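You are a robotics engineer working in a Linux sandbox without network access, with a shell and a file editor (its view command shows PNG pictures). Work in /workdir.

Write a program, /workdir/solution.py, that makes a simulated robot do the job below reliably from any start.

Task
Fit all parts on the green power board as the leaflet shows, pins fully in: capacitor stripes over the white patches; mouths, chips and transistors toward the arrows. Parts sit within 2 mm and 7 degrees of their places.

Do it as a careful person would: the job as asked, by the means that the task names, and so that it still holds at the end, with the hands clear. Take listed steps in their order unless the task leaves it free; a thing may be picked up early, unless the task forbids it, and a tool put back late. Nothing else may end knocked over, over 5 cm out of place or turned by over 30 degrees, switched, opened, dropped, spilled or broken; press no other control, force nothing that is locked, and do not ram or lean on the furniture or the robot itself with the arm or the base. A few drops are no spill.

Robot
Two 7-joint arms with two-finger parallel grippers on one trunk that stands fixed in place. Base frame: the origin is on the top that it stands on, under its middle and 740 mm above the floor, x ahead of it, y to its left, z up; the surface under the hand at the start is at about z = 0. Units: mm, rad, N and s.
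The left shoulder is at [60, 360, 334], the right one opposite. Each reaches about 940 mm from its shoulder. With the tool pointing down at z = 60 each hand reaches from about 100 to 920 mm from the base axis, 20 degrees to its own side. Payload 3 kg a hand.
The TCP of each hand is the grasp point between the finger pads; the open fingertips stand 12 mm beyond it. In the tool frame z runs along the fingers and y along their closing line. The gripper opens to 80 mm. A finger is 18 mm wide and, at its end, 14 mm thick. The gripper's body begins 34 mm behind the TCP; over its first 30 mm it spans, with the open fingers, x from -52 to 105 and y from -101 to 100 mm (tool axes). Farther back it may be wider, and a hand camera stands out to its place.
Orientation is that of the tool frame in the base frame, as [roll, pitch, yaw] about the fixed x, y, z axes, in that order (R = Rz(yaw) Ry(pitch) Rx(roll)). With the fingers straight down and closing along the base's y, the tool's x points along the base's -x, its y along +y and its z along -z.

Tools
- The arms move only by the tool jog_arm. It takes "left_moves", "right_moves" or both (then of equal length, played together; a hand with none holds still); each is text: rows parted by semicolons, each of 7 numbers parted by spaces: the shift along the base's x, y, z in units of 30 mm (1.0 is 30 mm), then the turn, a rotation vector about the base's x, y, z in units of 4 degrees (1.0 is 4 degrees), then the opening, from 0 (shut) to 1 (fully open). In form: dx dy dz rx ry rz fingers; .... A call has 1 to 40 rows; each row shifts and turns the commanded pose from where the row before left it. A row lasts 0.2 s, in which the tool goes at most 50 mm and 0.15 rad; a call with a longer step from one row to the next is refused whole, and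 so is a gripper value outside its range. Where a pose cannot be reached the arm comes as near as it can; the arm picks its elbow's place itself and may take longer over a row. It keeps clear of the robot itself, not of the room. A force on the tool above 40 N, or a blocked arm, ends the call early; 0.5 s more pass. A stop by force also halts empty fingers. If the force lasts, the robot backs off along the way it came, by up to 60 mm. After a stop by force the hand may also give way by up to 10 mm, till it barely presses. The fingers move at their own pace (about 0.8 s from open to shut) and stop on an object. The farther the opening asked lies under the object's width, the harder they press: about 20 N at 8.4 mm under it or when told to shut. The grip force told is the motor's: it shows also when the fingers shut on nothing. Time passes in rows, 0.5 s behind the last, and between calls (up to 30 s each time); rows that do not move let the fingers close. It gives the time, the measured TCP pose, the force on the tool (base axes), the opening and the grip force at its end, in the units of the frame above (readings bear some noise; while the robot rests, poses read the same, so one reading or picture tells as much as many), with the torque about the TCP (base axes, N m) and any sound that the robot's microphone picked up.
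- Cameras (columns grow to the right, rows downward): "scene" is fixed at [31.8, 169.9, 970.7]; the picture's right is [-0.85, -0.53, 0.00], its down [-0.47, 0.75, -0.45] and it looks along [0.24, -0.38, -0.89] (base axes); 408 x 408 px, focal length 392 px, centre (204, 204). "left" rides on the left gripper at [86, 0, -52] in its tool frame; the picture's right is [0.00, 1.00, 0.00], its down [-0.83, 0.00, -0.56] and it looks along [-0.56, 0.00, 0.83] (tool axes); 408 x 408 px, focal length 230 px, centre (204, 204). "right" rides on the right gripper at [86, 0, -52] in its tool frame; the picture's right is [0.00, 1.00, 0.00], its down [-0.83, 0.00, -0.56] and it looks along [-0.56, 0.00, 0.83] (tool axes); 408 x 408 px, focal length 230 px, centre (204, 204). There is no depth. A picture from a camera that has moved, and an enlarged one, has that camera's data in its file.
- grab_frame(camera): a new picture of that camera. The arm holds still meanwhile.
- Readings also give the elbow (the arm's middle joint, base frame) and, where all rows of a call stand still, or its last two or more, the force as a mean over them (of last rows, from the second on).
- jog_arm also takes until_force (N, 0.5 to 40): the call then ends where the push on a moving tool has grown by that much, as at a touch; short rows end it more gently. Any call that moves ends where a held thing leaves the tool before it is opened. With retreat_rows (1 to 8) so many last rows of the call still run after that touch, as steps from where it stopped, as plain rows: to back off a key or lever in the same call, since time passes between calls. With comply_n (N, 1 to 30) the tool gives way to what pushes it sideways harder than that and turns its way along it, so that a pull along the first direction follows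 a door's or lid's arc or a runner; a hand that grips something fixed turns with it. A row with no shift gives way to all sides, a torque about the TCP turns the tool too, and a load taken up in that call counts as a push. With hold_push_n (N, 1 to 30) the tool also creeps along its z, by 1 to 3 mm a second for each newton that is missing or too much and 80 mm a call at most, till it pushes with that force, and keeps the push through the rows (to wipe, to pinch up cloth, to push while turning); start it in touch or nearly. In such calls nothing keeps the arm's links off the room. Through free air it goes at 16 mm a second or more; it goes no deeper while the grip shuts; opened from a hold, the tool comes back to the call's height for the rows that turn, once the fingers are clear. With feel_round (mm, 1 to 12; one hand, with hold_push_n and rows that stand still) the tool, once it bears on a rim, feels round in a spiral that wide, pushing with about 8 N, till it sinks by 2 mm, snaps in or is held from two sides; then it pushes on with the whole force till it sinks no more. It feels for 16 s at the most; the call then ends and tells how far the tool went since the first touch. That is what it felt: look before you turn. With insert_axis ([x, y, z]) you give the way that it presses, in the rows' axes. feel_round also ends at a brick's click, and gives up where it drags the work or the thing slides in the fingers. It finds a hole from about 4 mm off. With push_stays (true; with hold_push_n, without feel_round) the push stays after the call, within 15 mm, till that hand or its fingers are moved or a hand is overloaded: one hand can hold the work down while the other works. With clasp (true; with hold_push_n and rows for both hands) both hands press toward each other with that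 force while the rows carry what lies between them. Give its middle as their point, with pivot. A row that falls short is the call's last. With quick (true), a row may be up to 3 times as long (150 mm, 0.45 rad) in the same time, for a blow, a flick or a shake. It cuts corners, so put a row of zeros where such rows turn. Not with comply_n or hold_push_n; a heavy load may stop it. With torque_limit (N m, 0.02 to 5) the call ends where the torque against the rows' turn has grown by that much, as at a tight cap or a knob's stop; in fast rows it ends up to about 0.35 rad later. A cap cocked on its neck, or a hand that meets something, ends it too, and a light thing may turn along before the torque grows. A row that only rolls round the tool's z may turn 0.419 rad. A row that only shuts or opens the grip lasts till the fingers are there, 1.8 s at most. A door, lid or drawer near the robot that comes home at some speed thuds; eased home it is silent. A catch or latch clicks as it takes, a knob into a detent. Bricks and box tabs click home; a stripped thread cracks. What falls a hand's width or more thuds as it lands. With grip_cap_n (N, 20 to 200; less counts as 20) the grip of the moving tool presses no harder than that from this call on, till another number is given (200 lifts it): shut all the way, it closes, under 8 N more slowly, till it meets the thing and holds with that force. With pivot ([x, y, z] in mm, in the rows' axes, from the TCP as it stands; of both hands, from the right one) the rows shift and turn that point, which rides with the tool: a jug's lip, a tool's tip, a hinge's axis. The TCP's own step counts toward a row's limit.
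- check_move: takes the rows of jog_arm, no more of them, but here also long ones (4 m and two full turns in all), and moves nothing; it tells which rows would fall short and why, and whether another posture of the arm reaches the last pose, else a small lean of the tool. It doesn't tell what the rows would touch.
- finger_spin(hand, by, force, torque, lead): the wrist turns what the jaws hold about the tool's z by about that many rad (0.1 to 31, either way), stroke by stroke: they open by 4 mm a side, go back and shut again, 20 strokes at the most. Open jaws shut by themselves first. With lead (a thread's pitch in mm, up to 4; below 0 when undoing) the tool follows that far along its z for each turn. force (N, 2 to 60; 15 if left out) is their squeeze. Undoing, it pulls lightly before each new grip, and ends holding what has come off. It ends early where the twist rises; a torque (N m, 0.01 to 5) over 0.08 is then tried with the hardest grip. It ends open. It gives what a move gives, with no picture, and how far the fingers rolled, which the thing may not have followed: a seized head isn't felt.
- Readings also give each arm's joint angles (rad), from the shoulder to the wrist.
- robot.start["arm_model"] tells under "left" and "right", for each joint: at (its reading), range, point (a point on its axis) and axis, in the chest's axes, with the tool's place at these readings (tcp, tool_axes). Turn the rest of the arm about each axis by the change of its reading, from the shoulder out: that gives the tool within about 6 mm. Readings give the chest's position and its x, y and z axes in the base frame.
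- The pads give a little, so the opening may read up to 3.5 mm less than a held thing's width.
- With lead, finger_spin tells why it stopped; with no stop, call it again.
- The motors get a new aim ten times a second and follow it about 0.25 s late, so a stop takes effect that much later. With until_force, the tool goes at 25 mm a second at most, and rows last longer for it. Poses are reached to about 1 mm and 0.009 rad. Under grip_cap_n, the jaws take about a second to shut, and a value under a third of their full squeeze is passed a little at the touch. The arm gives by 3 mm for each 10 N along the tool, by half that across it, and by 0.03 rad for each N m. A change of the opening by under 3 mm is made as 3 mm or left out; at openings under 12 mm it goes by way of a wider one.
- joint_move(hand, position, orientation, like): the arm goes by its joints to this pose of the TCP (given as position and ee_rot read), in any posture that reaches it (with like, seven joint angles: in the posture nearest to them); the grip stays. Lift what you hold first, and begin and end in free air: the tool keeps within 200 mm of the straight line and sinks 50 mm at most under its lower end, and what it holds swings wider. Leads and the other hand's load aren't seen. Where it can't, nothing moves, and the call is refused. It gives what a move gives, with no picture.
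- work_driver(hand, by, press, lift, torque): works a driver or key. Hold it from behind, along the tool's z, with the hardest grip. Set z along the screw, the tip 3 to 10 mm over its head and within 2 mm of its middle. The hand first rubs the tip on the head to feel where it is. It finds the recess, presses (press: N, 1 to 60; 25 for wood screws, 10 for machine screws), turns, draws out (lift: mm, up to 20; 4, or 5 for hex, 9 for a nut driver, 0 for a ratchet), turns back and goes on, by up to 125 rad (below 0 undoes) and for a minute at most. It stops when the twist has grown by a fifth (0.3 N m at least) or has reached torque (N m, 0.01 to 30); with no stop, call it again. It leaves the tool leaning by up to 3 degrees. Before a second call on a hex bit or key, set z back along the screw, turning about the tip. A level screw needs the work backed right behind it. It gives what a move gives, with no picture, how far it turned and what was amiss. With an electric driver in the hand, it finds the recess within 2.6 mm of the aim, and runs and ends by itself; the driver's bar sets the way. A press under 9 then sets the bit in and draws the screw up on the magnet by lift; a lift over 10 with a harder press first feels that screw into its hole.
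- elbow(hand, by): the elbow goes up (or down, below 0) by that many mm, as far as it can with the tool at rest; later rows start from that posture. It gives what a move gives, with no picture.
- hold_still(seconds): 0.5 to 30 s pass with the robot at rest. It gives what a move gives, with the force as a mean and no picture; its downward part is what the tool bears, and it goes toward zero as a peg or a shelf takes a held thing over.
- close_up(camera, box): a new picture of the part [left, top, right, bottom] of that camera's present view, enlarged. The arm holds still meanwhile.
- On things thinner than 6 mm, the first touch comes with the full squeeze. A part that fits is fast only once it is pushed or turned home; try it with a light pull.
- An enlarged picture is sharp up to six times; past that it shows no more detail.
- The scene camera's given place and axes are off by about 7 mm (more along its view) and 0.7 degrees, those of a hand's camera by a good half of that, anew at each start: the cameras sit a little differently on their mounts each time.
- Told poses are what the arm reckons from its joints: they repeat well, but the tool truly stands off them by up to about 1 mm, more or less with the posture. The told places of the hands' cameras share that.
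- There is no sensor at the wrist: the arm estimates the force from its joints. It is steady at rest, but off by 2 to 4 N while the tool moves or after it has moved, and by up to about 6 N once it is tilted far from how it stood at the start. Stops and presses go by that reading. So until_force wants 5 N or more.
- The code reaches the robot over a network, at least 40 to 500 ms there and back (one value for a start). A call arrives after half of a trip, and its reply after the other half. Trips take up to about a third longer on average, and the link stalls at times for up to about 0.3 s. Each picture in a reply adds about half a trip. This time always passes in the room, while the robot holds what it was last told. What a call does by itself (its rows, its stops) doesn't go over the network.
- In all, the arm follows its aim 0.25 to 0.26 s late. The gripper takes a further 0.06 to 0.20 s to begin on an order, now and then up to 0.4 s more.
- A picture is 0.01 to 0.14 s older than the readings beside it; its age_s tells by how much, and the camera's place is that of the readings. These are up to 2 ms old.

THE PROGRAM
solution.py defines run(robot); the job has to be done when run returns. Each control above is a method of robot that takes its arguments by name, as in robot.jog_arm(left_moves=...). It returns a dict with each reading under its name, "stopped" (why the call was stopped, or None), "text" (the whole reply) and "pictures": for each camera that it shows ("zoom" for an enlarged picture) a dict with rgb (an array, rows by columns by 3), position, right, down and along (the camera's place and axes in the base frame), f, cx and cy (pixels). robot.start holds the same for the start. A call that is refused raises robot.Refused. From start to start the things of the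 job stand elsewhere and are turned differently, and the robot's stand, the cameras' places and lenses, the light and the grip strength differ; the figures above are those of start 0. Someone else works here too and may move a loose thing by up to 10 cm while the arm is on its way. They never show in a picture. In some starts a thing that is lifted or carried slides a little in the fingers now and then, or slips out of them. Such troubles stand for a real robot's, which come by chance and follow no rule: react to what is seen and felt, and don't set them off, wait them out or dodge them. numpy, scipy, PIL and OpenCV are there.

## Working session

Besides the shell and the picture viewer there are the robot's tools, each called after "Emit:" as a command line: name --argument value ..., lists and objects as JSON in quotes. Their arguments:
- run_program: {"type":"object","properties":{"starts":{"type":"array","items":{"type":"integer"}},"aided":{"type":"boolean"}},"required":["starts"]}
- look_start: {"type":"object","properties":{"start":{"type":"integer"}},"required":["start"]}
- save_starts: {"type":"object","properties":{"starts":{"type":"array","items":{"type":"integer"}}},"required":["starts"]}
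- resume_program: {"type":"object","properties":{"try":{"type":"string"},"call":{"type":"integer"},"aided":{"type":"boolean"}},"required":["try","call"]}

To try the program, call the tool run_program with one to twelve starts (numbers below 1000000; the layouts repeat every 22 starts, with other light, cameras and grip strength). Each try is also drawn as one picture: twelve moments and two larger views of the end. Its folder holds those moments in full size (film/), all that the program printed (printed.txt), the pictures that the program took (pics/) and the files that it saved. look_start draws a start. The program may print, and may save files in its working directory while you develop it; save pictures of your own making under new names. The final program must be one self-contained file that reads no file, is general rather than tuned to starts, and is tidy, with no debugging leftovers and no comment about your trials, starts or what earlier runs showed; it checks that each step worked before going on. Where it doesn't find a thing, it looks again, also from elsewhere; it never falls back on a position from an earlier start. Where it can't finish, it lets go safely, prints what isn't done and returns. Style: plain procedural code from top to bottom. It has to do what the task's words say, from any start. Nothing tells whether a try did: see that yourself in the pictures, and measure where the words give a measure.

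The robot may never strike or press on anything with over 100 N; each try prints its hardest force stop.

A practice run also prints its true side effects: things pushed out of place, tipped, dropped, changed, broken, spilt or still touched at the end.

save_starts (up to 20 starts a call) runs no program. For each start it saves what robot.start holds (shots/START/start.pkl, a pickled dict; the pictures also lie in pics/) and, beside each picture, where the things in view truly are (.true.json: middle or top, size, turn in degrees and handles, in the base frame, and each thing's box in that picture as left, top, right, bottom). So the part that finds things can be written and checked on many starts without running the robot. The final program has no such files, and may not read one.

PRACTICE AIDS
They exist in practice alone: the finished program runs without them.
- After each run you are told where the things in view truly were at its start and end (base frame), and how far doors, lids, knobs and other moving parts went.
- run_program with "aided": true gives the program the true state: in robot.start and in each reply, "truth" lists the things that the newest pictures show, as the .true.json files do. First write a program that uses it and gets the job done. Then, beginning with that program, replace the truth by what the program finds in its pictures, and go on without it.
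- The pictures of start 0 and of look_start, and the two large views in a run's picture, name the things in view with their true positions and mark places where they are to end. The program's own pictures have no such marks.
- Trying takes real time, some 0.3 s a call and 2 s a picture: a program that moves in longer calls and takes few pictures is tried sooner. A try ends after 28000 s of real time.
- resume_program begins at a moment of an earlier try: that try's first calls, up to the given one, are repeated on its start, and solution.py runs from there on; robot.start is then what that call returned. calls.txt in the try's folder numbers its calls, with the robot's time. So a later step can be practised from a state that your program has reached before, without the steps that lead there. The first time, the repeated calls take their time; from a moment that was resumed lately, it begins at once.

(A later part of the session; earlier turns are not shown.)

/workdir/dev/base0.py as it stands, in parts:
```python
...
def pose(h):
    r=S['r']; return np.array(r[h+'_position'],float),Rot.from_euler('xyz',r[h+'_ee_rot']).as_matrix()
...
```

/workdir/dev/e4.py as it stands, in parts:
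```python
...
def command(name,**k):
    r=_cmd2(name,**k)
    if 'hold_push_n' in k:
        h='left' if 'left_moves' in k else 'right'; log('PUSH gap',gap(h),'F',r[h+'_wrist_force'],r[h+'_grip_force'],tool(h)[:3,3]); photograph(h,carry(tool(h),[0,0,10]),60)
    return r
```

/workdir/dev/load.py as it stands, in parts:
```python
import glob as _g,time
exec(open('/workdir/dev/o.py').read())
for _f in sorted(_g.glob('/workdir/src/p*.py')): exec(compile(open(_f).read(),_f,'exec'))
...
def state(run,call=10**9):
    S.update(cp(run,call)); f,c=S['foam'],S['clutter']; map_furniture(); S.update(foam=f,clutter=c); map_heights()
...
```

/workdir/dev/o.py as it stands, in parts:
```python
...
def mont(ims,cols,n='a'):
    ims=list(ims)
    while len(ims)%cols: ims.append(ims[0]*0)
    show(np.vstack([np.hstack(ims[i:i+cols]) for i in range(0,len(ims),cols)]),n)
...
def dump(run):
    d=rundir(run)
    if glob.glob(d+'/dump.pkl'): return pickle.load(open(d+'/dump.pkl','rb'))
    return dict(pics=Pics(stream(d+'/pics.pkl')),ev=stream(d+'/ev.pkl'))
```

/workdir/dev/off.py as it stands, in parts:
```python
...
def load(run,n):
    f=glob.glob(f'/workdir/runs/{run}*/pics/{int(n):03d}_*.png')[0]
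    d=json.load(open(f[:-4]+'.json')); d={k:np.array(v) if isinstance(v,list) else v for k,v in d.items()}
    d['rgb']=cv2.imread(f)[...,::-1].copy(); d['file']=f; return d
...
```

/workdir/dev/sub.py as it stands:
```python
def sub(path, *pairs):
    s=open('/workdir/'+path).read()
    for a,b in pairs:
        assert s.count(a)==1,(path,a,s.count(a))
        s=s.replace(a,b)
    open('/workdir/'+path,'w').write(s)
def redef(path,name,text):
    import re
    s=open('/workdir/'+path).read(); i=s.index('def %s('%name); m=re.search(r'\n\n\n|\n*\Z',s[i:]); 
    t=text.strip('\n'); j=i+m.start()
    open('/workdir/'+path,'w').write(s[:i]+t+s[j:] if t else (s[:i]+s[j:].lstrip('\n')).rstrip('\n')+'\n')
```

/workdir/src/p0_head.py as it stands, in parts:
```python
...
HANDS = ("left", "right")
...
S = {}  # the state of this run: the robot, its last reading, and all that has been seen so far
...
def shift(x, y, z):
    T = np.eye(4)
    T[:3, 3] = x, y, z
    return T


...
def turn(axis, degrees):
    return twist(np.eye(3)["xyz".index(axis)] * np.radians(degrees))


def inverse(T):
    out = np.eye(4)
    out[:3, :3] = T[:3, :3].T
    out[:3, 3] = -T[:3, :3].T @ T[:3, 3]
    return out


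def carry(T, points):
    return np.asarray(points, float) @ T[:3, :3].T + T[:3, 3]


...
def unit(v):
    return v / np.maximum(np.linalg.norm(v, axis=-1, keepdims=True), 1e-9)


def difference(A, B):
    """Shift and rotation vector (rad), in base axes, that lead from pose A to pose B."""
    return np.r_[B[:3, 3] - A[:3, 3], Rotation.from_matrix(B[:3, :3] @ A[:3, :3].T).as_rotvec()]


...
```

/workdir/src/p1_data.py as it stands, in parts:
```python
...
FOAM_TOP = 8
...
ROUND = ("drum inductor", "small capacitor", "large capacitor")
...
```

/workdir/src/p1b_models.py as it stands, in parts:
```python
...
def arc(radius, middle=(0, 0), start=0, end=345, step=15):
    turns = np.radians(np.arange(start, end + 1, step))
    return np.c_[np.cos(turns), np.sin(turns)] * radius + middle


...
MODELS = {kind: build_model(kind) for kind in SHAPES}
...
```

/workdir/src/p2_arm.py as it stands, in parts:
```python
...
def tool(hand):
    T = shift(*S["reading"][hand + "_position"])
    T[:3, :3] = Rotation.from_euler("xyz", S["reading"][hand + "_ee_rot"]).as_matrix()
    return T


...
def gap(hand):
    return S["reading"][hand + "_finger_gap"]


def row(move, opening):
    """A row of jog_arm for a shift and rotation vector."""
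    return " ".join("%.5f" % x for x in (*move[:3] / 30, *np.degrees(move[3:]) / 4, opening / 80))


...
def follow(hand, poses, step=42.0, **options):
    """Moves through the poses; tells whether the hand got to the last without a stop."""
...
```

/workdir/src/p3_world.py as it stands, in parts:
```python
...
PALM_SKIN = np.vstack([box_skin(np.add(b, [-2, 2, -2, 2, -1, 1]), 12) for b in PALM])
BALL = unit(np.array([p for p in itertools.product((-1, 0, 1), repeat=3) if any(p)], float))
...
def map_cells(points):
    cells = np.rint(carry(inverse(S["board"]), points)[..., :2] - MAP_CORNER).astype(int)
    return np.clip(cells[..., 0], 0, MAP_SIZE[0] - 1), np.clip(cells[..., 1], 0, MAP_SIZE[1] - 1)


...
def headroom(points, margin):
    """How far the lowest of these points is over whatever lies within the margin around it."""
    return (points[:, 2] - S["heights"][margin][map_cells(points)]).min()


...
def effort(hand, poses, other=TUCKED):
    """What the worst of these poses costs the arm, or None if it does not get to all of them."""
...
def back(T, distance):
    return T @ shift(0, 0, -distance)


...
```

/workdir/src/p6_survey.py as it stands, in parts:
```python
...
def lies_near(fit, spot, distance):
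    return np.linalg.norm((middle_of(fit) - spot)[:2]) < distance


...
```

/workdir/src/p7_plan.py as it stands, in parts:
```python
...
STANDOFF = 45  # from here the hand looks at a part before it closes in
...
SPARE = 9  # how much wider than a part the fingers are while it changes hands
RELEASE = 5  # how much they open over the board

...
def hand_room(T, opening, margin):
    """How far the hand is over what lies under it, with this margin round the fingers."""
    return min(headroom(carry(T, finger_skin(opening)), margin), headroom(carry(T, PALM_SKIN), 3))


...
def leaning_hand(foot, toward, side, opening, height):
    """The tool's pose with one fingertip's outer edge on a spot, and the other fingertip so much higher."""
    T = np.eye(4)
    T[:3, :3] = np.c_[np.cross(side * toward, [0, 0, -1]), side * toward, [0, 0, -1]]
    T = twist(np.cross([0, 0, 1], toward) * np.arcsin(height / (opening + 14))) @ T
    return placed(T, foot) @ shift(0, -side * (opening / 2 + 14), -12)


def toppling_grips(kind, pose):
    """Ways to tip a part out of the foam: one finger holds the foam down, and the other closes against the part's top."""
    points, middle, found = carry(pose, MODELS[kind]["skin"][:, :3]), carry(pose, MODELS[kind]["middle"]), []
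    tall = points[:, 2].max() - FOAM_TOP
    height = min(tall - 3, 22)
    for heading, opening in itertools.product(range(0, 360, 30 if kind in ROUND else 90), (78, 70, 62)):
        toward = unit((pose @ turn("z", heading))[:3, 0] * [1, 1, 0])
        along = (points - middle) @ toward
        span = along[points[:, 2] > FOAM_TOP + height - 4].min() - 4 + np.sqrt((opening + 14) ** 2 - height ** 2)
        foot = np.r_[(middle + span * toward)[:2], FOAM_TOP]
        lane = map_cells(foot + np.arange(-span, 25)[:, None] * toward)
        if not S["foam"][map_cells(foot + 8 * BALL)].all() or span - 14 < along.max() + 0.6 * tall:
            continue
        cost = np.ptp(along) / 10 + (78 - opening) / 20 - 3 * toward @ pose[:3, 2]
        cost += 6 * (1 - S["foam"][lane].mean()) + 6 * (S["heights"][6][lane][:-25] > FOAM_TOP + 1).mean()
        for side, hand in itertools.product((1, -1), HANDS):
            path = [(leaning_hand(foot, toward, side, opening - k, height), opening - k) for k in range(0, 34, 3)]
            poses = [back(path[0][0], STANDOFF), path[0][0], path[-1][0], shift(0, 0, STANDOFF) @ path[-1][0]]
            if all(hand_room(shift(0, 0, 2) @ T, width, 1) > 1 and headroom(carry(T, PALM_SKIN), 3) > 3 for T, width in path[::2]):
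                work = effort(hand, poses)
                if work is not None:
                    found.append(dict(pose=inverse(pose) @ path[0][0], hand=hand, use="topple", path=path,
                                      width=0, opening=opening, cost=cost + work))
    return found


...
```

Emit:
run_program --starts '[4,5,10,13,14,16,18,20]' --aided true

```text
start 4: the program ran to its end; ended at 254 s after 100 calls; force stops 2, the hardest at 40 N; side effects: none; picture: runs/021_start4/film.png
truly, at the start (base frame, mm): fuse holder middle [265.0, -494.0, 15.0], turned 112.0 degrees; yellow film capacitor middle [168.0, -129.0, 6.0], turned -38.0 degrees; yellow film capacitor middle [496.0, 246.0, 6.0], turned 34.0 degrees; blue relay middle [446.0, 174.0, 17.0], turned -113.0 degrees; green terminal middle [330.0, 271.0, 7.0], turned -14.0 degrees; orange terminal middle [312.0, -306.0, 7.0], turned 179.0 degrees; drum inductor middle [445.0, -184.0, 9.0], turned -166.0 degrees; drum inductor middle [605.0, -396.0, 9.0], turned -1.0 degrees; small capacitor middle [480.0, -559.0, 8.0], turned 14.0 degrees; small capacitor middle [136.0, 227.0, 8.0], turned -82.0 degrees; small capacitor middle [145.0, 82.0, 8.0], turned 7.0 degrees; ring choke middle [139.0, 149.0, 17.0], turned 88.0 degrees; large transformer middle [489.0, -283.0, 18.0], turned 152.0 degrees; red control card middle [320.0, -531.0, 10.0], turned -76.0 degrees; large capacitor middle [267.0, 11.0, 20.0], turned 73.0 degrees; large capacitor middle [503.0, -220.0, 13.0], turned -77.0 degrees
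truly, at the end (base frame, mm): fuse holder middle [264.0, -494.0, 15.0], turned 112.0 degrees; yellow film capacitor middle [168.0, -129.0, 6.0], turned -38.0 degrees; yellow film capacitor middle [496.0, 246.0, 6.0], turned 34.0 degrees; blue relay middle [446.0, 174.0, 17.0], turned -113.0 degrees; green terminal middle [330.0, 271.0, 7.0], turned -14.0 degrees; orange terminal middle [312.0, -306.0, 7.0], turned 179.0 degrees; drum inductor middle [445.0, -184.0, 9.0], turned -166.0 degrees; drum inductor middle [605.0, -396.0, 9.0], turned -1.0 degrees; small capacitor middle [480.0, -559.0, 8.0], turned 14.0 degrees; small capacitor middle [136.0, 227.0, 8.0], turned -82.0 degrees; small capacitor middle [404.0, -44.0, 15.0], turned 22.0 degrees; small capacitor middle [145.0, 82.0, 8.0], turned 7.0 degrees; ring choke middle [139.0, 149.0, 17.0], turned 88.0 degrees; large transformer middle [489.0, -283.0, 18.0], turned 152.0 degrees; red control card middle [319.0, -532.0, 10.0], turned -76.0 degrees; large capacitor middle [267.0, 11.0, 20.0], turned 73.0 degrees

start 5: the program ran to its end; ended at 155 s after 68 calls; force stops 0; side effects: none; picture: runs/021_start5/film.png
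truly, at the start (base frame, mm): fuse holder middle [489.0, -610.0, 6.0], turned -143.0 degrees; yellow film capacitor middle [420.0, -528.0, 6.0], turned -110.0 degrees; blue relay middle [332.0, -370.0, 13.0], turned -42.0 degrees; green terminal middle [276.0, -229.0, 16.0], turned -91.0 degrees; orange terminal middle [136.0, -925.0, 7.0], turned 158.0 degrees; drum inductor middle [287.0, -987.0, 9.0], turned -134.0 degrees; drum inductor middle [492.0, -709.0, 9.0], turned -106.0 degrees; small capacitor middle [452.0, -645.0, 8.0], turned -7.0 degrees; small capacitor middle [474.0, -572.0, 8.0], turned 121.0 degrees; small capacitor middle [344.0, -22.0, 8.0], turned 123.0 degrees; small capacitor middle [405.0, -323.0, 19.0], turned -26.0 degrees; ring choke middle [284.0, -339.0, 19.0], turned -29.0 degrees; large transformer middle [199.0, -646.0, 18.0], turned 112.0 degrees; red control card middle [431.0, -610.0, 4.0], turned -154.0 degrees; large capacitor middle [465.0, -394.0, 13.0], turned -133.0 degrees; large capacitor middle [141.0, -737.0, 13.0], turned -16.0 degrees
truly, at the end (base frame, mm): fuse holder middle [489.0, -610.0, 6.0], turned -143.0 degrees; yellow film capacitor middle [420.0, -528.0, 6.0], turned -110.0 degrees; yellow film capacitor middle [163.0, -265.0, 6.0], turned -18.0 degrees; blue relay middle [363.0, -374.0, 13.0], turned -33.0 degrees; green terminal middle [288.0, -230.0, 15.0], turned -91.0 degrees; orange terminal middle [136.0, -925.0, 7.0], turned 158.0 degrees; drum inductor middle [287.0, -987.0, 9.0], turned -134.0 degrees; drum inductor middle [492.0, -709.0, 9.0], turned -106.0 degrees; small capacitor middle [452.0, -645.0, 8.0], turned -7.0 degrees; small capacitor middle [474.0, -572.0, 8.0], turned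 121.0 degrees; small capacitor middle [344.0, -22.0, 8.0], turned 123.0 degrees; small capacitor middle [401.0, -324.0, 19.0], turned -26.0 degrees; ring choke middle [280.0, -339.0, 20.0], turned -29.0 degrees; large transformer middle [199.0, -646.0, 18.0], turned 112.0 degrees; red control card middle [431.0, -610.0, 4.0], turned -154.0 degrees; large capacitor middle [465.0, -394.0, 13.0], turned -133.0 degrees

start 10: the program ran to its end; ended at 165 s after 76 calls; force stops 1, the hardest at 40 N; side effects: none; picture: runs/021_start10/film.png
truly, at the start (base frame, mm): fuse holder middle [412.0, -339.0, 9.0], turned 44.0 degrees; yellow film capacitor middle [156.0, -225.0, 6.0], turned -3.0 degrees; yellow film capacitor middle [436.0, -190.0, 6.0], turned -162.0 degrees; blue relay middle [381.0, -60.0, 16.0], turned -152.0 degrees; green terminal middle [122.0, -105.0, 7.0], turned 134.0 degrees; orange terminal middle [396.0, -502.0, 16.0], turned -85.0 degrees; drum inductor middle [295.0, -394.0, 12.0], turned -168.0 degrees; drum inductor middle [518.0, -502.0, 9.0], turned -42.0 degrees; small capacitor middle [453.0, -270.0, 8.0], turned 12.0 degrees; small capacitor middle [521.0, 47.0, 8.0], turned -162.0 degrees; small capacitor middle [509.0, -270.0, 8.0], turned -47.0 degrees; small capacitor middle [501.0, 14.0, 8.0], turned -87.0 degrees; ring choke middle [527.0, -135.0, 17.0], turned 163.0 degrees; large transformer middle [182.0, -409.0, 18.0], turned 90.0 degrees; large capacitor middle [176.0, -188.0, 13.0], turned 41.0 degrees; large capacitor middle [187.0, -235.0, 13.0], turned -37.0 degrees
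truly, at the end (base frame, mm): fuse holder middle [412.0, -339.0, 9.0], turned 44.0 degrees; yellow film capacitor middle [156.0, -225.0, 6.0], turned -3.0 degrees; yellow film capacitor middle [436.0, -190.0, 6.0], turned -162.0 degrees; blue relay middle [381.0, -60.0, 16.0], turned -152.0 degrees; green terminal middle [122.0, -105.0, 7.0], turned 134.0 degrees; orange terminal middle [367.0, -507.0, 15.0], turned -84.0 degrees; drum inductor middle [295.0, -394.0, 12.0], turned -168.0 degrees; drum inductor middle [518.0, -502.0, 9.0], turned -42.0 degrees; small capacitor middle [453.0, -270.0, 8.0], turned 12.0 degrees; small capacitor middle [521.0, 47.0, 8.0], turned -162.0 degrees; small capacitor middle [509.0, -270.0, 8.0], turned -47.0 degrees; small capacitor middle [501.0, 14.0, 8.0], turned -87.0 degrees; ring choke middle [527.0, -135.0, 17.0], turned 163.0 degrees; large transformer middle [182.0, -409.0, 18.0], turned 90.0 degrees; red control card middle [80.0, -498.0, 4.0], turned 78.0 degrees; large capacitor middle [176.0, -188.0, 13.0], turned 41.0 degrees

start 13: the program ran to its end; ended at 119 s after 49 calls; force stops 0; side effects: none; picture: runs/021_start13/film.png
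truly, at the start (base frame, mm): fuse holder middle [477.0, -59.0, 6.0], turned -129.0 degrees; yellow film capacitor middle [173.0, -3.0, 6.0], turned 73.0 degrees; yellow film capacitor middle [148.0, 228.0, 6.0], turned 16.0 degrees; blue relay middle [96.0, 27.0, 13.0], turned -147.0 degrees; green terminal middle [266.0, 170.0, 16.0], turned -68.0 degrees; orange terminal middle [425.0, -475.0, 7.0], turned 113.0 degrees; drum inductor middle [503.0, -164.0, 9.0], turned -173.0 degrees; drum inductor middle [523.0, -335.0, 9.0], turned -27.0 degrees; small capacitor middle [419.0, -28.0, 8.0], turned 141.0 degrees; small capacitor middle [457.0, 114.0, 8.0], turned -148.0 degrees; small capacitor middle [63.0, 136.0, 8.0], turned -171.0 degrees; small capacitor middle [149.0, -60.0, 8.0], turned -124.0 degrees; ring choke middle [516.0, -83.0, 17.0], turned -114.0 degrees; large transformer middle [260.0, -207.0, 20.0], turned 152.0 degrees; red control card middle [338.0, -201.0, 7.0], turned -17.0 degrees; large capacitor middle [439.0, 43.0, 13.0], turned -149.0 degrees
truly, at the end (base frame, mm): fuse holder middle [477.0, -59.0, 6.0], turned -129.0 degrees; yellow film capacitor middle [173.0, -3.0, 6.0], turned 73.0 degrees; yellow film capacitor middle [148.0, 228.0, 6.0], turned 16.0 degrees; blue relay middle [96.0, 27.0, 13.0], turned -147.0 degrees; green terminal middle [266.0, 170.0, 16.0], turned -68.0 degrees; orange terminal middle [425.0, -475.0, 7.0], turned 113.0 degrees; drum inductor middle [503.0, -164.0, 9.0], turned -173.0 degrees; drum inductor middle [523.0, -335.0, 9.0], turned -27.0 degrees; small capacitor middle [419.0, -28.0, 8.0], turned 141.0 degrees; small capacitor middle [457.0, 114.0, 8.0], turned -148.0 degrees; small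 capacitor middle [63.0, 136.0, 8.0], turned -171.0 degrees; small capacitor middle [149.0, -60.0, 8.0], turned -124.0 degrees; ring choke middle [516.0, -83.0, 17.0], turned -114.0 degrees; large transformer middle [260.0, -207.0, 20.0], turned 152.0 degrees; red control card middle [338.0, -201.0, 7.0], turned -17.0 degrees; large capacitor middle [439.0, 43.0, 13.0], turned -149.0 degrees

start 14: the program ran to its end; ended at 197 s after 102 calls; force stops 4, the hardest at 40 N; side effects: none; picture: runs/021_start14/film.png
truly, at the start (base frame, mm): fuse holder middle [242.0, -715.0, 6.0], turned -131.0 degrees; yellow film capacitor middle [120.0, -154.0, 6.0], turned 25.0 degrees; yellow film capacitor middle [515.0, -243.0, 6.0], turned 46.0 degrees; blue relay middle [165.0, -101.0, 13.0], turned -91.0 degrees; green terminal middle [457.0, -105.0, 7.0], turned 177.0 degrees; orange terminal middle [346.0, -407.0, 7.0], turned 89.0 degrees; drum inductor middle [318.0, -426.0, 17.0], turned 180.0 degrees; drum inductor middle [430.0, -386.0, 9.0], turned -40.0 degrees; small capacitor middle [430.0, -258.0, 8.0], turned -150.0 degrees; small capacitor middle [470.0, -59.0, 8.0], turned 178.0 degrees; small capacitor middle [151.0, -182.0, 8.0], turned 5.0 degrees; small capacitor middle [436.0, -164.0, 8.0], turned -128.0 degrees; ring choke middle [473.0, -180.0, 17.0], turned -144.0 degrees; large transformer middle [451.0, -636.0, 21.0], turned 30.0 degrees; large capacitor middle [73.0, -112.0, 13.0], turned -60.0 degrees; large capacitor middle [516.0, -584.0, 12.0], turned 83.0 degrees
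truly, at the end (base frame, mm): fuse holder middle [242.0, -715.0, 6.0], turned -131.0 degrees; yellow film capacitor middle [120.0, -154.0, 6.0], turned 25.0 degrees; yellow film capacitor middle [515.0, -243.0, 6.0], turned 46.0 degrees; blue relay middle [165.0, -101.0, 13.0], turned -91.0 degrees; green terminal middle [457.0, -105.0, 7.0], turned 177.0 degrees; orange terminal middle [346.0, -407.0, 7.0], turned 89.0 degrees; drum inductor middle [318.0, -432.0, 17.0], turned -180.0 degrees; drum inductor middle [430.0, -386.0, 9.0], turned -40.0 degrees; small capacitor middle [430.0, -258.0, 8.0], turned -150.0 degrees; small capacitor middle [470.0, -59.0, 8.0], turned 178.0 degrees; small capacitor middle [151.0, -182.0, 8.0], turned 5.0 degrees; small capacitor middle [436.0, -164.0, 8.0], turned -128.0 degrees; ring choke middle [473.0, -180.0, 17.0], turned -144.0 degrees; large transformer middle [463.0, -641.0, 21.0], turned 62.0 degrees; red control card middle [120.0, -460.0, 4.0], turned -167.0 degrees; large capacitor middle [73.0, -112.0, 13.0], turned -60.0 degrees

start 16: the program ran to its end; ended at 179 s after 88 calls; force stops 2, the hardest at 40 N; side effects: none; picture: runs/021_start16/film.png
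truly, at the start (base frame, mm): fuse holder middle [257.0, -155.0, 14.0], turned 99.0 degrees; yellow film capacitor middle [165.0, 157.0, 6.0], turned 121.0 degrees; yellow film capacitor middle [213.0, 382.0, 14.0], turned 102.0 degrees; blue relay middle [527.0, 43.0, 13.0], turned 179.0 degrees; green terminal middle [487.0, 160.0, 7.0], turned 153.0 degrees; orange terminal middle [143.0, 6.0, 7.0], turned 179.0 degrees; drum inductor middle [129.0, -64.0, 9.0], turned 142.0 degrees; drum inductor middle [442.0, 98.0, 9.0], turned -117.0 degrees; small capacitor middle [431.0, -45.0, 8.0], turned 148.0 degrees; small capacitor middle [193.0, 200.0, 8.0], turned -101.0 degrees; small capacitor middle [462.0, 214.0, 8.0], turned 128.0 degrees; small capacitor middle [302.0, 320.0, 18.0], turned 0.0 degrees; ring choke middle [529.0, 94.0, 17.0], turned -75.0 degrees; large transformer middle [427.0, -355.0, 18.0], turned -82.0 degrees; red control card middle [516.0, -80.0, 4.0], turned 129.0 degrees; large capacitor middle [144.0, 112.0, 13.0], turned 6.0 degrees
truly, at the end (base frame, mm): fuse holder middle [256.0, -164.0, 14.0], turned 101.0 degrees; yellow film capacitor middle [165.0, 157.0, 6.0], turned 121.0 degrees; yellow film capacitor middle [213.0, 382.0, 14.0], turned 102.0 degrees; blue relay middle [527.0, 43.0, 13.0], turned 179.0 degrees; green terminal middle [487.0, 160.0, 7.0], turned 153.0 degrees; orange terminal middle [143.0, 6.0, 7.0], turned 179.0 degrees; drum inductor middle [129.0, -64.0, 9.0], turned 142.0 degrees; drum inductor middle [442.0, 98.0, 9.0], turned -117.0 degrees; small capacitor middle [431.0, -45.0, 8.0], turned 148.0 degrees; small capacitor middle [193.0, 200.0, 8.0], turned -101.0 degrees; small capacitor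 middle [462.0, 214.0, 8.0], turned 128.0 degrees; small capacitor middle [302.0, 320.0, 18.0], turned 0.0 degrees; ring choke middle [529.0, 94.0, 17.0], turned -75.0 degrees; large transformer middle [427.0, -355.0, 18.0], turned -82.0 degrees; red control card middle [516.0, -80.0, 4.0], turned 129.0 degrees; large capacitor middle [144.0, 112.0, 13.0], turned 6.0 degrees

start 18: the program ran to its end; ended at 101 s after 45 calls; force stops 0; side effects: none; picture: runs/021_start18/film.png
truly, at the start (base frame, mm): fuse holder middle [104.0, -248.0, 6.0], turned 150.0 degrees; yellow film capacitor middle [575.0, 251.0, 6.0], turned 119.0 degrees; yellow film capacitor middle [485.0, 149.0, 6.0], turned 38.0 degrees; blue relay middle [431.0, 23.0, 13.0], turned -162.0 degrees; green terminal middle [493.0, 39.0, 7.0], turned -111.0 degrees; orange terminal middle [280.0, -207.0, 7.0], turned -9.0 degrees; drum inductor middle [514.0, -258.0, 9.0], turned 63.0 degrees; drum inductor middle [219.0, -469.0, 9.0], turned 107.0 degrees; small capacitor middle [487.0, -172.0, 8.0], turned 124.0 degrees; small capacitor middle [485.0, 116.0, 8.0], turned 147.0 degrees; small capacitor middle [197.0, 42.0, 8.0], turned -96.0 degrees; small capacitor middle [503.0, 190.0, 8.0], turned -161.0 degrees; ring choke middle [225.0, 144.0, 20.0], turned 29.0 degrees; large transformer middle [446.0, -159.0, 18.0], turned -79.0 degrees; red control card middle [238.0, -196.0, 20.0], turned 68.0 degrees; large capacitor middle [360.0, 125.0, 12.0], turned -179.0 degrees
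truly, at the end (base frame, mm): fuse holder middle [104.0, -248.0, 6.0], turned 150.0 degrees; yellow film capacitor middle [575.0, 251.0, 6.0], turned 119.0 degrees; yellow film capacitor middle [485.0, 149.0, 6.0], turned 38.0 degrees; blue relay middle [431.0, 23.0, 13.0], turned -162.0 degrees; green terminal middle [493.0, 39.0, 7.0], turned -111.0 degrees; orange terminal middle [280.0, -207.0, 7.0], turned -9.0 degrees; drum inductor middle [514.0, -258.0, 9.0], turned 63.0 degrees; drum inductor middle [219.0, -469.0, 9.0], turned 107.0 degrees; small capacitor middle [487.0, -172.0, 8.0], turned 124.0 degrees; small capacitor middle [485.0, 116.0, 8.0], turned 147.0 degrees; small capacitor middle [197.0, 42.0, 8.0], turned -96.0 degrees; small capacitor middle [503.0, 190.0, 8.0], turned -161.0 degrees; ring choke middle [225.0, 144.0, 20.0], turned 29.0 degrees; large transformer middle [446.0, -159.0, 18.0], turned -79.0 degrees; red control card middle [238.0, -196.0, 20.0], turned 68.0 degrees; large capacitor middle [360.0, 125.0, 12.0], turned -179.0 degrees

start 20: the program ran to its end; ended at 199 s after 74 calls; force stops 0; side effects: none; picture: runs/021_start20/film.png
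truly, at the start (base frame, mm): fuse holder middle [440.0, -29.0, 6.0], turned 65.0 degrees; yellow film capacitor middle [444.0, -85.0, 6.0], turned 154.0 degrees; yellow film capacitor middle [144.0, 252.0, 6.0], turned -171.0 degrees; blue relay middle [531.0, 71.0, 13.0], turned 95.0 degrees; green terminal middle [539.0, 231.0, 7.0], turned -147.0 degrees; orange terminal middle [144.0, -125.0, 7.0], turned -108.0 degrees; drum inductor middle [530.0, -341.0, 9.0], turned 102.0 degrees; drum inductor middle [300.0, -444.0, 9.0], turned -79.0 degrees; small capacitor middle [158.0, -166.0, 8.0], turned -117.0 degrees; small capacitor middle [218.0, 351.0, 8.0], turned -22.0 degrees; small capacitor middle [531.0, 20.0, 8.0], turned 92.0 degrees; small capacitor middle [171.0, 196.0, 8.0], turned 125.0 degrees; ring choke middle [179.0, 78.0, 17.0], turned -24.0 degrees; large transformer middle [427.0, -190.0, 18.0], turned 30.0 degrees; red control card middle [437.0, 81.0, 4.0], turned -169.0 degrees; large capacitor middle [264.0, 329.0, 24.0], turned -93.0 degrees
truly, at the end (base frame, mm): fuse holder middle [440.0, -29.0, 6.0], turned 65.0 degrees; yellow film capacitor middle [444.0, -85.0, 6.0], turned 154.0 degrees; yellow film capacitor middle [144.0, 252.0, 6.0], turned -171.0 degrees; blue relay middle [531.0, 71.0, 13.0], turned 95.0 degrees; green terminal middle [539.0, 231.0, 7.0], turned -147.0 degrees; drum inductor middle [530.0, -341.0, 9.0], turned 102.0 degrees; drum inductor middle [300.0, -444.0, 9.0], turned -79.0 degrees; small capacitor middle [218.0, 351.0, 8.0], turned -22.0 degrees; small capacitor middle [531.0, 20.0, 8.0], turned 92.0 degrees; small capacitor middle [171.0, 196.0, 8.0], turned 125.0 degrees; ring choke middle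 [179.0, 78.0, 17.0], turned -24.0 degrees; red control card middle [437.0, 81.0, 4.0], turned -169.0 degrees; large capacitor middle [299.0, 273.0, 27.0], turned -82.0 degrees; large capacitor middle [526.0, -189.0, 13.0], turned -163.0 degrees; heat sink middle [502.0, -47.0, 7.0], turned 161.0 degrees; heat sink middle [150.0, 21.0, 7.0], turned -70.0 degrees
Traceback (most recent call last):
  File "solution.py", line 2175, in run
    checkpoint(); fetch(*found,[],failed); c=next(f for f in S['seen'] if f['kind']==kind and f['score']==500 and lies_near(f,middle_of(c),30))
                                             ~~~~^^^^^^^^^^^^^^^^^^^^^^^^^^^^^^^^^^^^^^^^^^^^^^^^^^^^^^^^^^^^^^^^^^^^^^^^^^^^^^^^^^^^^^^^^^^^^^
StopIteration
```

```bash
cd /workdir; for s in 4 5 10 13 14 16 18 20; do echo "# $s"; grep "PUSH\|RESULT\|STOP\|=====\|choose_grip -> None" runs/021_start$s/log.txt | cut -c11-130 | uniq | head -14; done
```

```text
# 4
 ===== <fuse ho 266 -493 16 t6 s72 c0.54 e0.23 p0.00>
  STOP jog_arm topple stopped in row 11 (right hand): the force on the tool passed its limit at 40 N (the readings are f
  PUSH gap 72.0 F [-1.9, -0.8, 2.3] 1.0 [ 294.1 -481.9   26.4]
  STOP jog_arm topple stopped in row 11 (right hand): the force on the tool passed its limit at 40 N (the readings are f
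  PUSH gap 69.2 F [-1.1, -2.3, 3.5] 0.3 [ 293.4 -483.1   26.3]
 choose_grip -> None   
 RESULT fuse holder STUCK
 ===== <relay 442 176 19 t12 s50 c0.28 e0.35 p0.00>
 choose_grip -> None   
 RESULT relay STUCK
 ===== <drum in 294 -375 19 t3 s50 c0.66 e0.06 p0.00>
 RESULT drum inductor tries 0 unseen
# 5
 ===== <green t 278 -229 18 t7 s41 c0.25 e0.24 p0.00>
  PUSH gap 43.8 F [-7.3, 6.9, 26.0] 0.0 [ 322.1 -231.7   29.7]
 RESULT green terminal tries 1 free
 ===== <fuse ho 408 -322 24 t88 s18 c0.42 e0.15 p0.00>
 RESULT fuse holder tries 0 unseen
# 10
 ===== <orange  396 -504 18 t1 s53 c0.76 e0.56 p0.00>
  STOP jog_arm topple stopped in row 11 (right hand): the force on the tool passed its limit at 40 N (the readings are f
  PUSH gap 75.1 F [1.0, 0.5, -0.4] 0.1 [ 399.4 -532.3   28. ]
  PUSH gap 46.9 F [9.2, 7.6, 36.0] 6.6 [ 355.5 -508.1   30.7]
 RESULT orange terminal tries 2 free
# 13
 ===== <drum in 282 179 13 t92 s28 c0.91 e0.13 p0.02>
 RESULT drum inductor tries 0 unseen
# 14
 ===== <drum in 319 -425 19 t1 s70 c0.61 e0.22 p0.00>
  STOP jog_arm topple stopped in row 10 (right hand): the force on the tool passed its limit at 40 N (the readings are f
  PUSH gap 72.4 F [-2.9, 1.2, 0.3] 1.9 [ 343.  -440.5   29.1]
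  STOP jog_arm topple stopped in row 11 (right hand): the force on the tool passed its limit at 40 N (the readings are f
  PUSH gap 74.8 F [0.3, 1.0, 2.0] 0.1 [ 344.1 -440.3   30. ]
  STOP jog_arm topple stopped in row 10 (right hand): the force on the tool passed its limit at 40 N (the readings are f
  PUSH gap 71.8 F [1.1, 1.5, 0.8] 0.0 [ 326.4 -454.    29.2]
  STOP jog_arm topple stopped in row 11 (right hand): the force on the tool passed its limit at 40 N (the readings are f
  PUSH gap 74.6 F [0.1, -0.3, 1.1] 0.4 [ 313.  -453.2   29.5]
 RESULT drum inductor STUCK
# 16
 ===== <film ca 215 383 13 t91 s185 c0.92 e0.39 p0.78>
 RESULT film capacitor tries 0 free
 ===== <large c 307 337 20 t91 s14 c0.78 e0.25 p0.00>
 RESULT large capacitor tries 0 unseen
 ===== <fuse ho 257 -154 16 t1 s90 c0.53 e0.31 p0.00>
  STOP jog_arm topple stopped in row 12 (left hand): the force on the tool passed its limit at 40 N (the readings are fr
  PUSH gap 66.1 F [-1.7, 1.8, -0.2] 0.1 [ 261.4 -178.8   26.1]
  STOP jog_arm topple stopped in row 13 (left hand): the force on the tool passed its limit at 40 N (the readings are fr
  PUSH gap 69.0 F [-1.6, 2.4, 4.1] 0.0 [ 260.7 -181.8   26.1]
 choose_grip -> None   
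 RESULT fuse holder STUCK
# 18
# 20
 ===== <large c 265 327 26 t3 s163 c0.68 e0.35 p0.00>
  PUSH gap 42.7 F [-0.7, 3.0, 25.0] 0.1 [290.7 302.2  32.5]
  PUSH gap 43.6 F [-1.7, -1.7, 23.3] 0.1 [299.7 262.1  32.7]
```

```bash
cd /workdir; cat > dev/q.py <<'E'
exec(open('/workdir/dev/o.py').read())
# q.py COLS run:n run:n ... ; run:tag picks all pics with that tag
ims=[]; cols=int(sys.argv[1]); sz=min(408,1224//cols); Ds={}
for a in sys.argv[2:]:
    run,ns=a.split(':'); D=Ds.setdefault(run,None) or dump(run); Ds[run]=D
    for n in ns.split(','):
        idx=[int(n)] if n.isdigit() else list(range(int(n.split('-')[0]),int(n.split('-')[1])+1)) if n[0].isdigit() else [i for i,p in enumerate(list.__iter__(D['pics'])) if p['tag']==n]
        for i in idx:
            p=D['pics'][i]; im=cv2.resize((255*(p['rgb']/255.)**.75).astype(np.uint8),(sz,sz),interpolation=cv2.INTER_AREA)
            cv2.putText(im,'%s:%d %s %s'%(run.split('start')[-1],i,p['hand'][0],p['tag']),(2,14),0,.5,(255,255,0)); ims.append(im)
mont(ims[:30],cols)
E
python3 dev/q.py 5 021_start5:topple 021_start10:topple 021_start20:topple 021_start16:topple 021_start4:topple; for s in 5 10 20; do grep "examine\|choose_grip" runs/021_start$s/log.txt | cut -c11-170 | head -7; done
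```

```text
 examine <green t 278 -229 18 t7 s41 c0.25 e0.24 p0.00> -> [[4 <green t 276 -229 18 t1 s92 c0.68 e0.47 p0.00>] pic18] T:d0 dz-0 t0 p18-18 
 choose_grip -> {l topple w0+78 c1.4 -0.0 30.2 21.0 sl12 cl-0}   
 choose_grip -> {l topple w0+78 c1.5 0.0 30.2 20.7 sl13 cl0}   
 examine <green t 277 -229 18 t2 s500 c1.00 e1.00 p0.00> -> [[4 <green t 291 -230 15 t88 s123 c0.41 e0.35 p0.87>] pic22] T:d3 dz-1 t90 p22-22 
 examine <fuse ho 408 -322 24 t88 s18 c0.42 e0.15 p0.00> -> None T:d299 dz18 t90 p23-23 
 examine <orange  396 -504 18 t1 s53 c0.76 e0.56 p0.00> -> [[4 <orange  396 -502 18 t0 s79 c0.77 e0.56 p0.00>] pic18] T:d0 dz-0 t0 p18-18 
 choose_grip -> {r topple w0+78 c1.6 28.5 -0.0 21.7 sl11 cl90}   
 choose_grip -> {r topple w0+78 c1.6 28.5 0.3 21.8 sl11 cl90}   
 examine <orange  396 -502 18 t1 s500 c1.00 e1.00 p0.00> -> [[4 <orange  397 -506 18 t2 s81 c0.82 e0.58 p0.00>] pic22] T:d1 dz-0 t0 p22-22 
 choose_grip -> {r topple w0+78 c1.7 -0.0 -29.7 22.8 sl9 cl0}   
 choose_grip -> {r topple w0+78 c1.8 0.1 -29.9 22.2 sl10 cl-0}   
 examine <orange  397 -505 18 t1 s500 c1.00 e1.00 p0.00> -> [[4 <orange  364 -508 15 t88 s141 c1.00 e0.59 p0.91>] pic26] T:d3 dz-0 t90 p26-26 
 examine <large c 265 327 26 t3 s163 c0.68 e0.35 p0.00> -> [[4 <large c 264 329 26 t0 s117 c0.66 e0.33 p0.00>] pic18] T:d0 dz-0 t0 p18-18 
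 choose_grip -> {r topple w0+78 c2.5 -21.0 12.1 24.1 sl14 cl60}   
 choose_grip -> {r topple w0+78 c2.8 -12.1 20.8 24.1 sl14 cl30}   
 examine <large c 263 329 26 t1 s500 c1.00 e1.00 p0.00> -> [[4 <large c 292 298 27 t21 s209 c0.60 e0.46 p0.00>] pic22] T:d1 dz-2 t20 p22-22 
 choose_grip -> {r topple w0+78 c2.5 19.7 0.3 30.8 sl7 cl-90}   
 choose_grip -> {r topple w0+78 c2.5 19.8 0.4 30.5 sl7 cl-90}   
```

View /workdir/v/a.png

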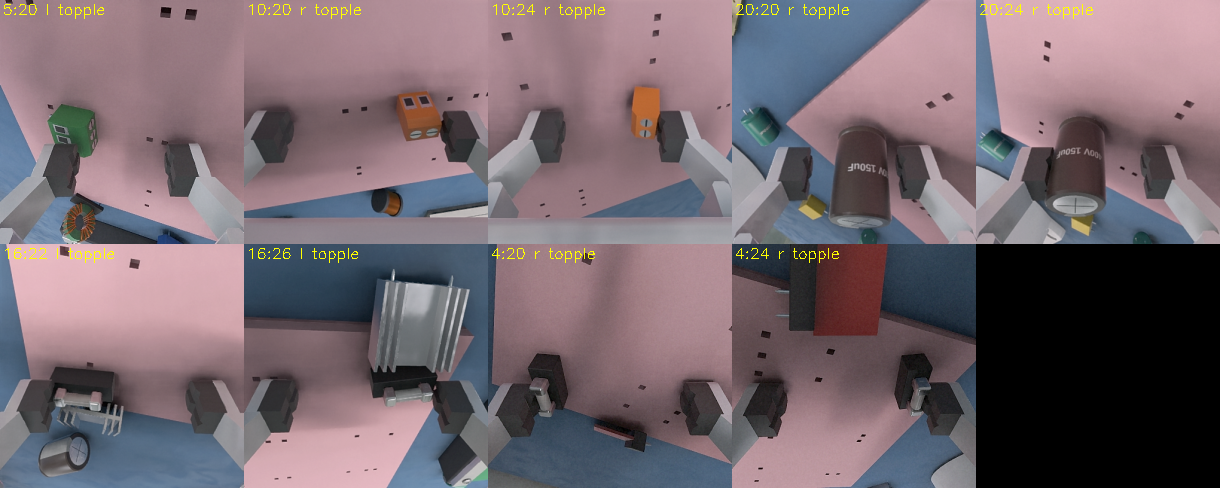

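```bash
cd /workdir; cat > /tmp/ed.py <<'E'
exec(open('/workdir/dev/sub.py').read())
redef('src/p7_plan.py','toppling_grips','''
def toppling_path(points, toward, side, opening):
    """Tool poses and openings with which one fingertip stays on the foam while the other follows the part's arc."""
    along, up = points @ toward, points[:, 2] - FOAM_TOP
    height = min(up.max() - 3.5, 21)
    edge, far = along[up < up.min() + 1.5].max(), along[up > height - 3].min()
    start = far - 3 - (up.max() - height) * height / opening
    reach = start + np.sqrt((opening + 14) ** 2 - height ** 2)
    foot = points.mean(0) + (reach - points.mean(0) @ toward) * toward
    foot[2], radius, path = FOAM_TOP, np.hypot(edge - far, height), []
    for closed in range(0, 34, 3):
        at = max(start + closed, far)
        rise = np.sqrt(max(radius ** 2 - (at - edge) ** 2, 100)) + min((at - far) / 3, 2)
        path.append((leaning_hand(foot, toward, side, opening - closed, min(rise, 0.44 * (opening - closed + 14))), opening - closed))
        if at - edge > 0.45 * radius:
            break
    return foot, path


def toppling_grips(kind, pose):
    """Ways to tip a part out of the foam: one finger holds the foam down, and the other closes against the part's top."""
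    points, middle, found = carry(pose, MODELS[kind]["skin"][:, :3]), carry(pose, MODELS[kind]["middle"]), []
    for heading, opening, side in itertools.product(range(0, 360, 30 if kind in ROUND else 90), (78, 70, 62, 54), (1, -1)):
        toward = unit((pose @ turn("z", heading))[:3, 0] * [1, 1, 0])
        foot, path = toppling_path(points, toward, side, opening)
        span, room = (foot - middle) @ toward, (foot @ toward) - (points @ toward).max() - 14
        if not S["foam"][map_cells(foot + 5 * BALL)].all() or room < 0.8 * np.ptp(points[:, 2]):
            continue
        lane = map_cells(foot + np.arange(-span, 25)[:, None] * toward)
        cost = np.ptp(points @ toward) / 5 + (78 - opening) / 20 - 6 * toward @ pose[:3, 2]
        cost += 4 * (1 - S["foam"][lane].mean()) + 6 * (S["heights"][6][lane][:-25] > FOAM_TOP + 1).mean()
        if all(hand_room(shift(0, 0, 2) @ T, width, 1) > 1 and headroom(carry(T, PALM_SKIN), 3) > 3 for T, width in path[::2]):
            for hand in HANDS:
                work = effort(hand, [back(path[0][0], STANDOFF), path[0][0], path[-1][0], shift(0, 0, STANDOFF) @ path[-1][0]])
                if work is not None:
                    found.append(dict(pose=inverse(pose) @ path[0][0], hand=hand, use="topple", path=path,
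                                      width=0, opening=opening, cost=cost + work))
    return found
''')
redef('src/p8_act.py','topple','''
def lean_on(hand, T, opening):
    """One small step of a hand that bears on something; tells whether it ran without a stop."""
    reply = command("jog_arm", **{hand + "_moves": row(difference(S["aim"][hand], T), opening)})
    S["aim"][hand], S["opening"][hand] = tool(hand) if reply["stopped"] else T, opening
    return not reply["stopped"]


def topple(grip):
    """Stands one finger on the foam and closes the other, so that the part between them tips out."""
    hand, path, depth = grip["hand"], grip["path"], 1
    if follow(hand, [back(path[0][0], 3)], step=6, until_force=12):
        idle = S["reading"][hand + "_wrist_force"][2]
        for T, opening in path[:1] * 3 + path + path[-1:]:
            if not lean_on(hand, shift(0, 0, -depth) @ T, opening):
                break
            depth = min(depth + np.clip((PRESS + idle - S["reading"][hand + "_wrist_force"][2]) / 4, -3, 3), 12)
        lean_on(hand, shift(0, 0, depth) @ S["aim"][hand], min(gap(hand) + 5, 80))
    follow(hand, [shift(0, 0, STANDOFF) @ S["aim"][hand]], step=12)
''')
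sub('src/p7_plan.py',('RELEASE = 5 ','PRESS = 20  # newtons, with which a finger holds the foam down\nRELEASE = 5 '))
E
python3 /tmp/ed.py; cat > dev/x3.py <<'E'
exec(open('/workdir/dev/load.py').read())
import json
K={4:[('fuse holder',265,-494),('relay',446,174)],5:[('green terminal',276,-229),('small capacitor',405,-323),('ring choke',284,-339)],10:[('relay',381,-60),('orange terminal',396,-502)],13:[('green terminal',266,170),('transformer',260,-207)],14:[('drum inductor',318,-426),('transformer',451,-636)],16:[('fuse holder',257,-155),('small capacitor',302,320)],18:[('ring choke',225,144)],20:[('large capacitor',264,329)]}
ims=[]
for s in K:
    state('021_start%d'%s,0)
    for kind,x,y in K[s]:
        p=np.array([x,y,0.]); print(s,kind,'foam',S['foam'][map_cells(p)],[(f['kind'][:7],round(f['score']),round(f['colours'],2),round(f['edges'],2),f['rival']) for f in S['seen'] if lies_near(f,p,16)][:4])
    if s in (5,10,13,18):
        H=S['heights'][0][200:1500,260:900]; im=np.dstack([np.clip(H*5,0,255),np.clip(H*5,0,255),S['foam'][200:1500,260:900]*200]).transpose(1,0,2)[::-1]; ims.append(cv2.resize(im.astype(np.uint8),(612,300),interpolation=cv2.INTER_AREA))
mont(ims,2)
E
python3 dev/x3.py
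```

```text
4 fuse holder foam 1 []
4 relay foam 1 [('relay', 50, np.float64(0.28), np.float64(0.35), False)]
5 green terminal foam 1 []
5 small capacitor foam 1 [('fuse ho', 18, np.float64(0.42), np.float64(0.15), False), ('heat si', 8, np.float64(0.76), np.float64(0.28), True), ('small c', 8, np.float64(0.17), np.float64(0.16), True)]
5 ring choke foam 0 [('fuse ho', 8, np.float64(0.89), np.float64(0.55), True), ('ring ch', 48, np.float64(0.42), np.float64(0.21), False), ('orange ', 25, np.float64(0.47), np.float64(0.32), True), ('drum in', 33, np.float64(0.61), np.float64(0.22), True)]
10 relay foam 0 [('relay', 102, np.float64(0.45), np.float64(0.55), False)]
10 orange terminal foam 1 []
13 green terminal foam 1 [('green t', 12, np.float64(0.22), np.float64(0.14), False)]
13 transformer foam 0 [('transfo', 236, np.float64(0.67), np.float64(0.27), False), ('film ca', 155, np.float64(0.96), np.float64(0.2), True)]
14 drum inductor foam 1 []
14 transformer foam 0 [('transfo', 208, np.float64(0.55), np.float64(0.39), False), ('film ca', 93, np.float64(0.71), np.float64(0.1), True)]
16 fuse holder foam 1 [('large c', 38, np.float64(0.23), np.float64(0.11), False)]
16 small capacitor foam 1 []
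18 ring choke foam 0 [('ring ch', 38, np.float64(0.22), np.float64(0.23), False)]
20 large capacitor foam 1 []
```

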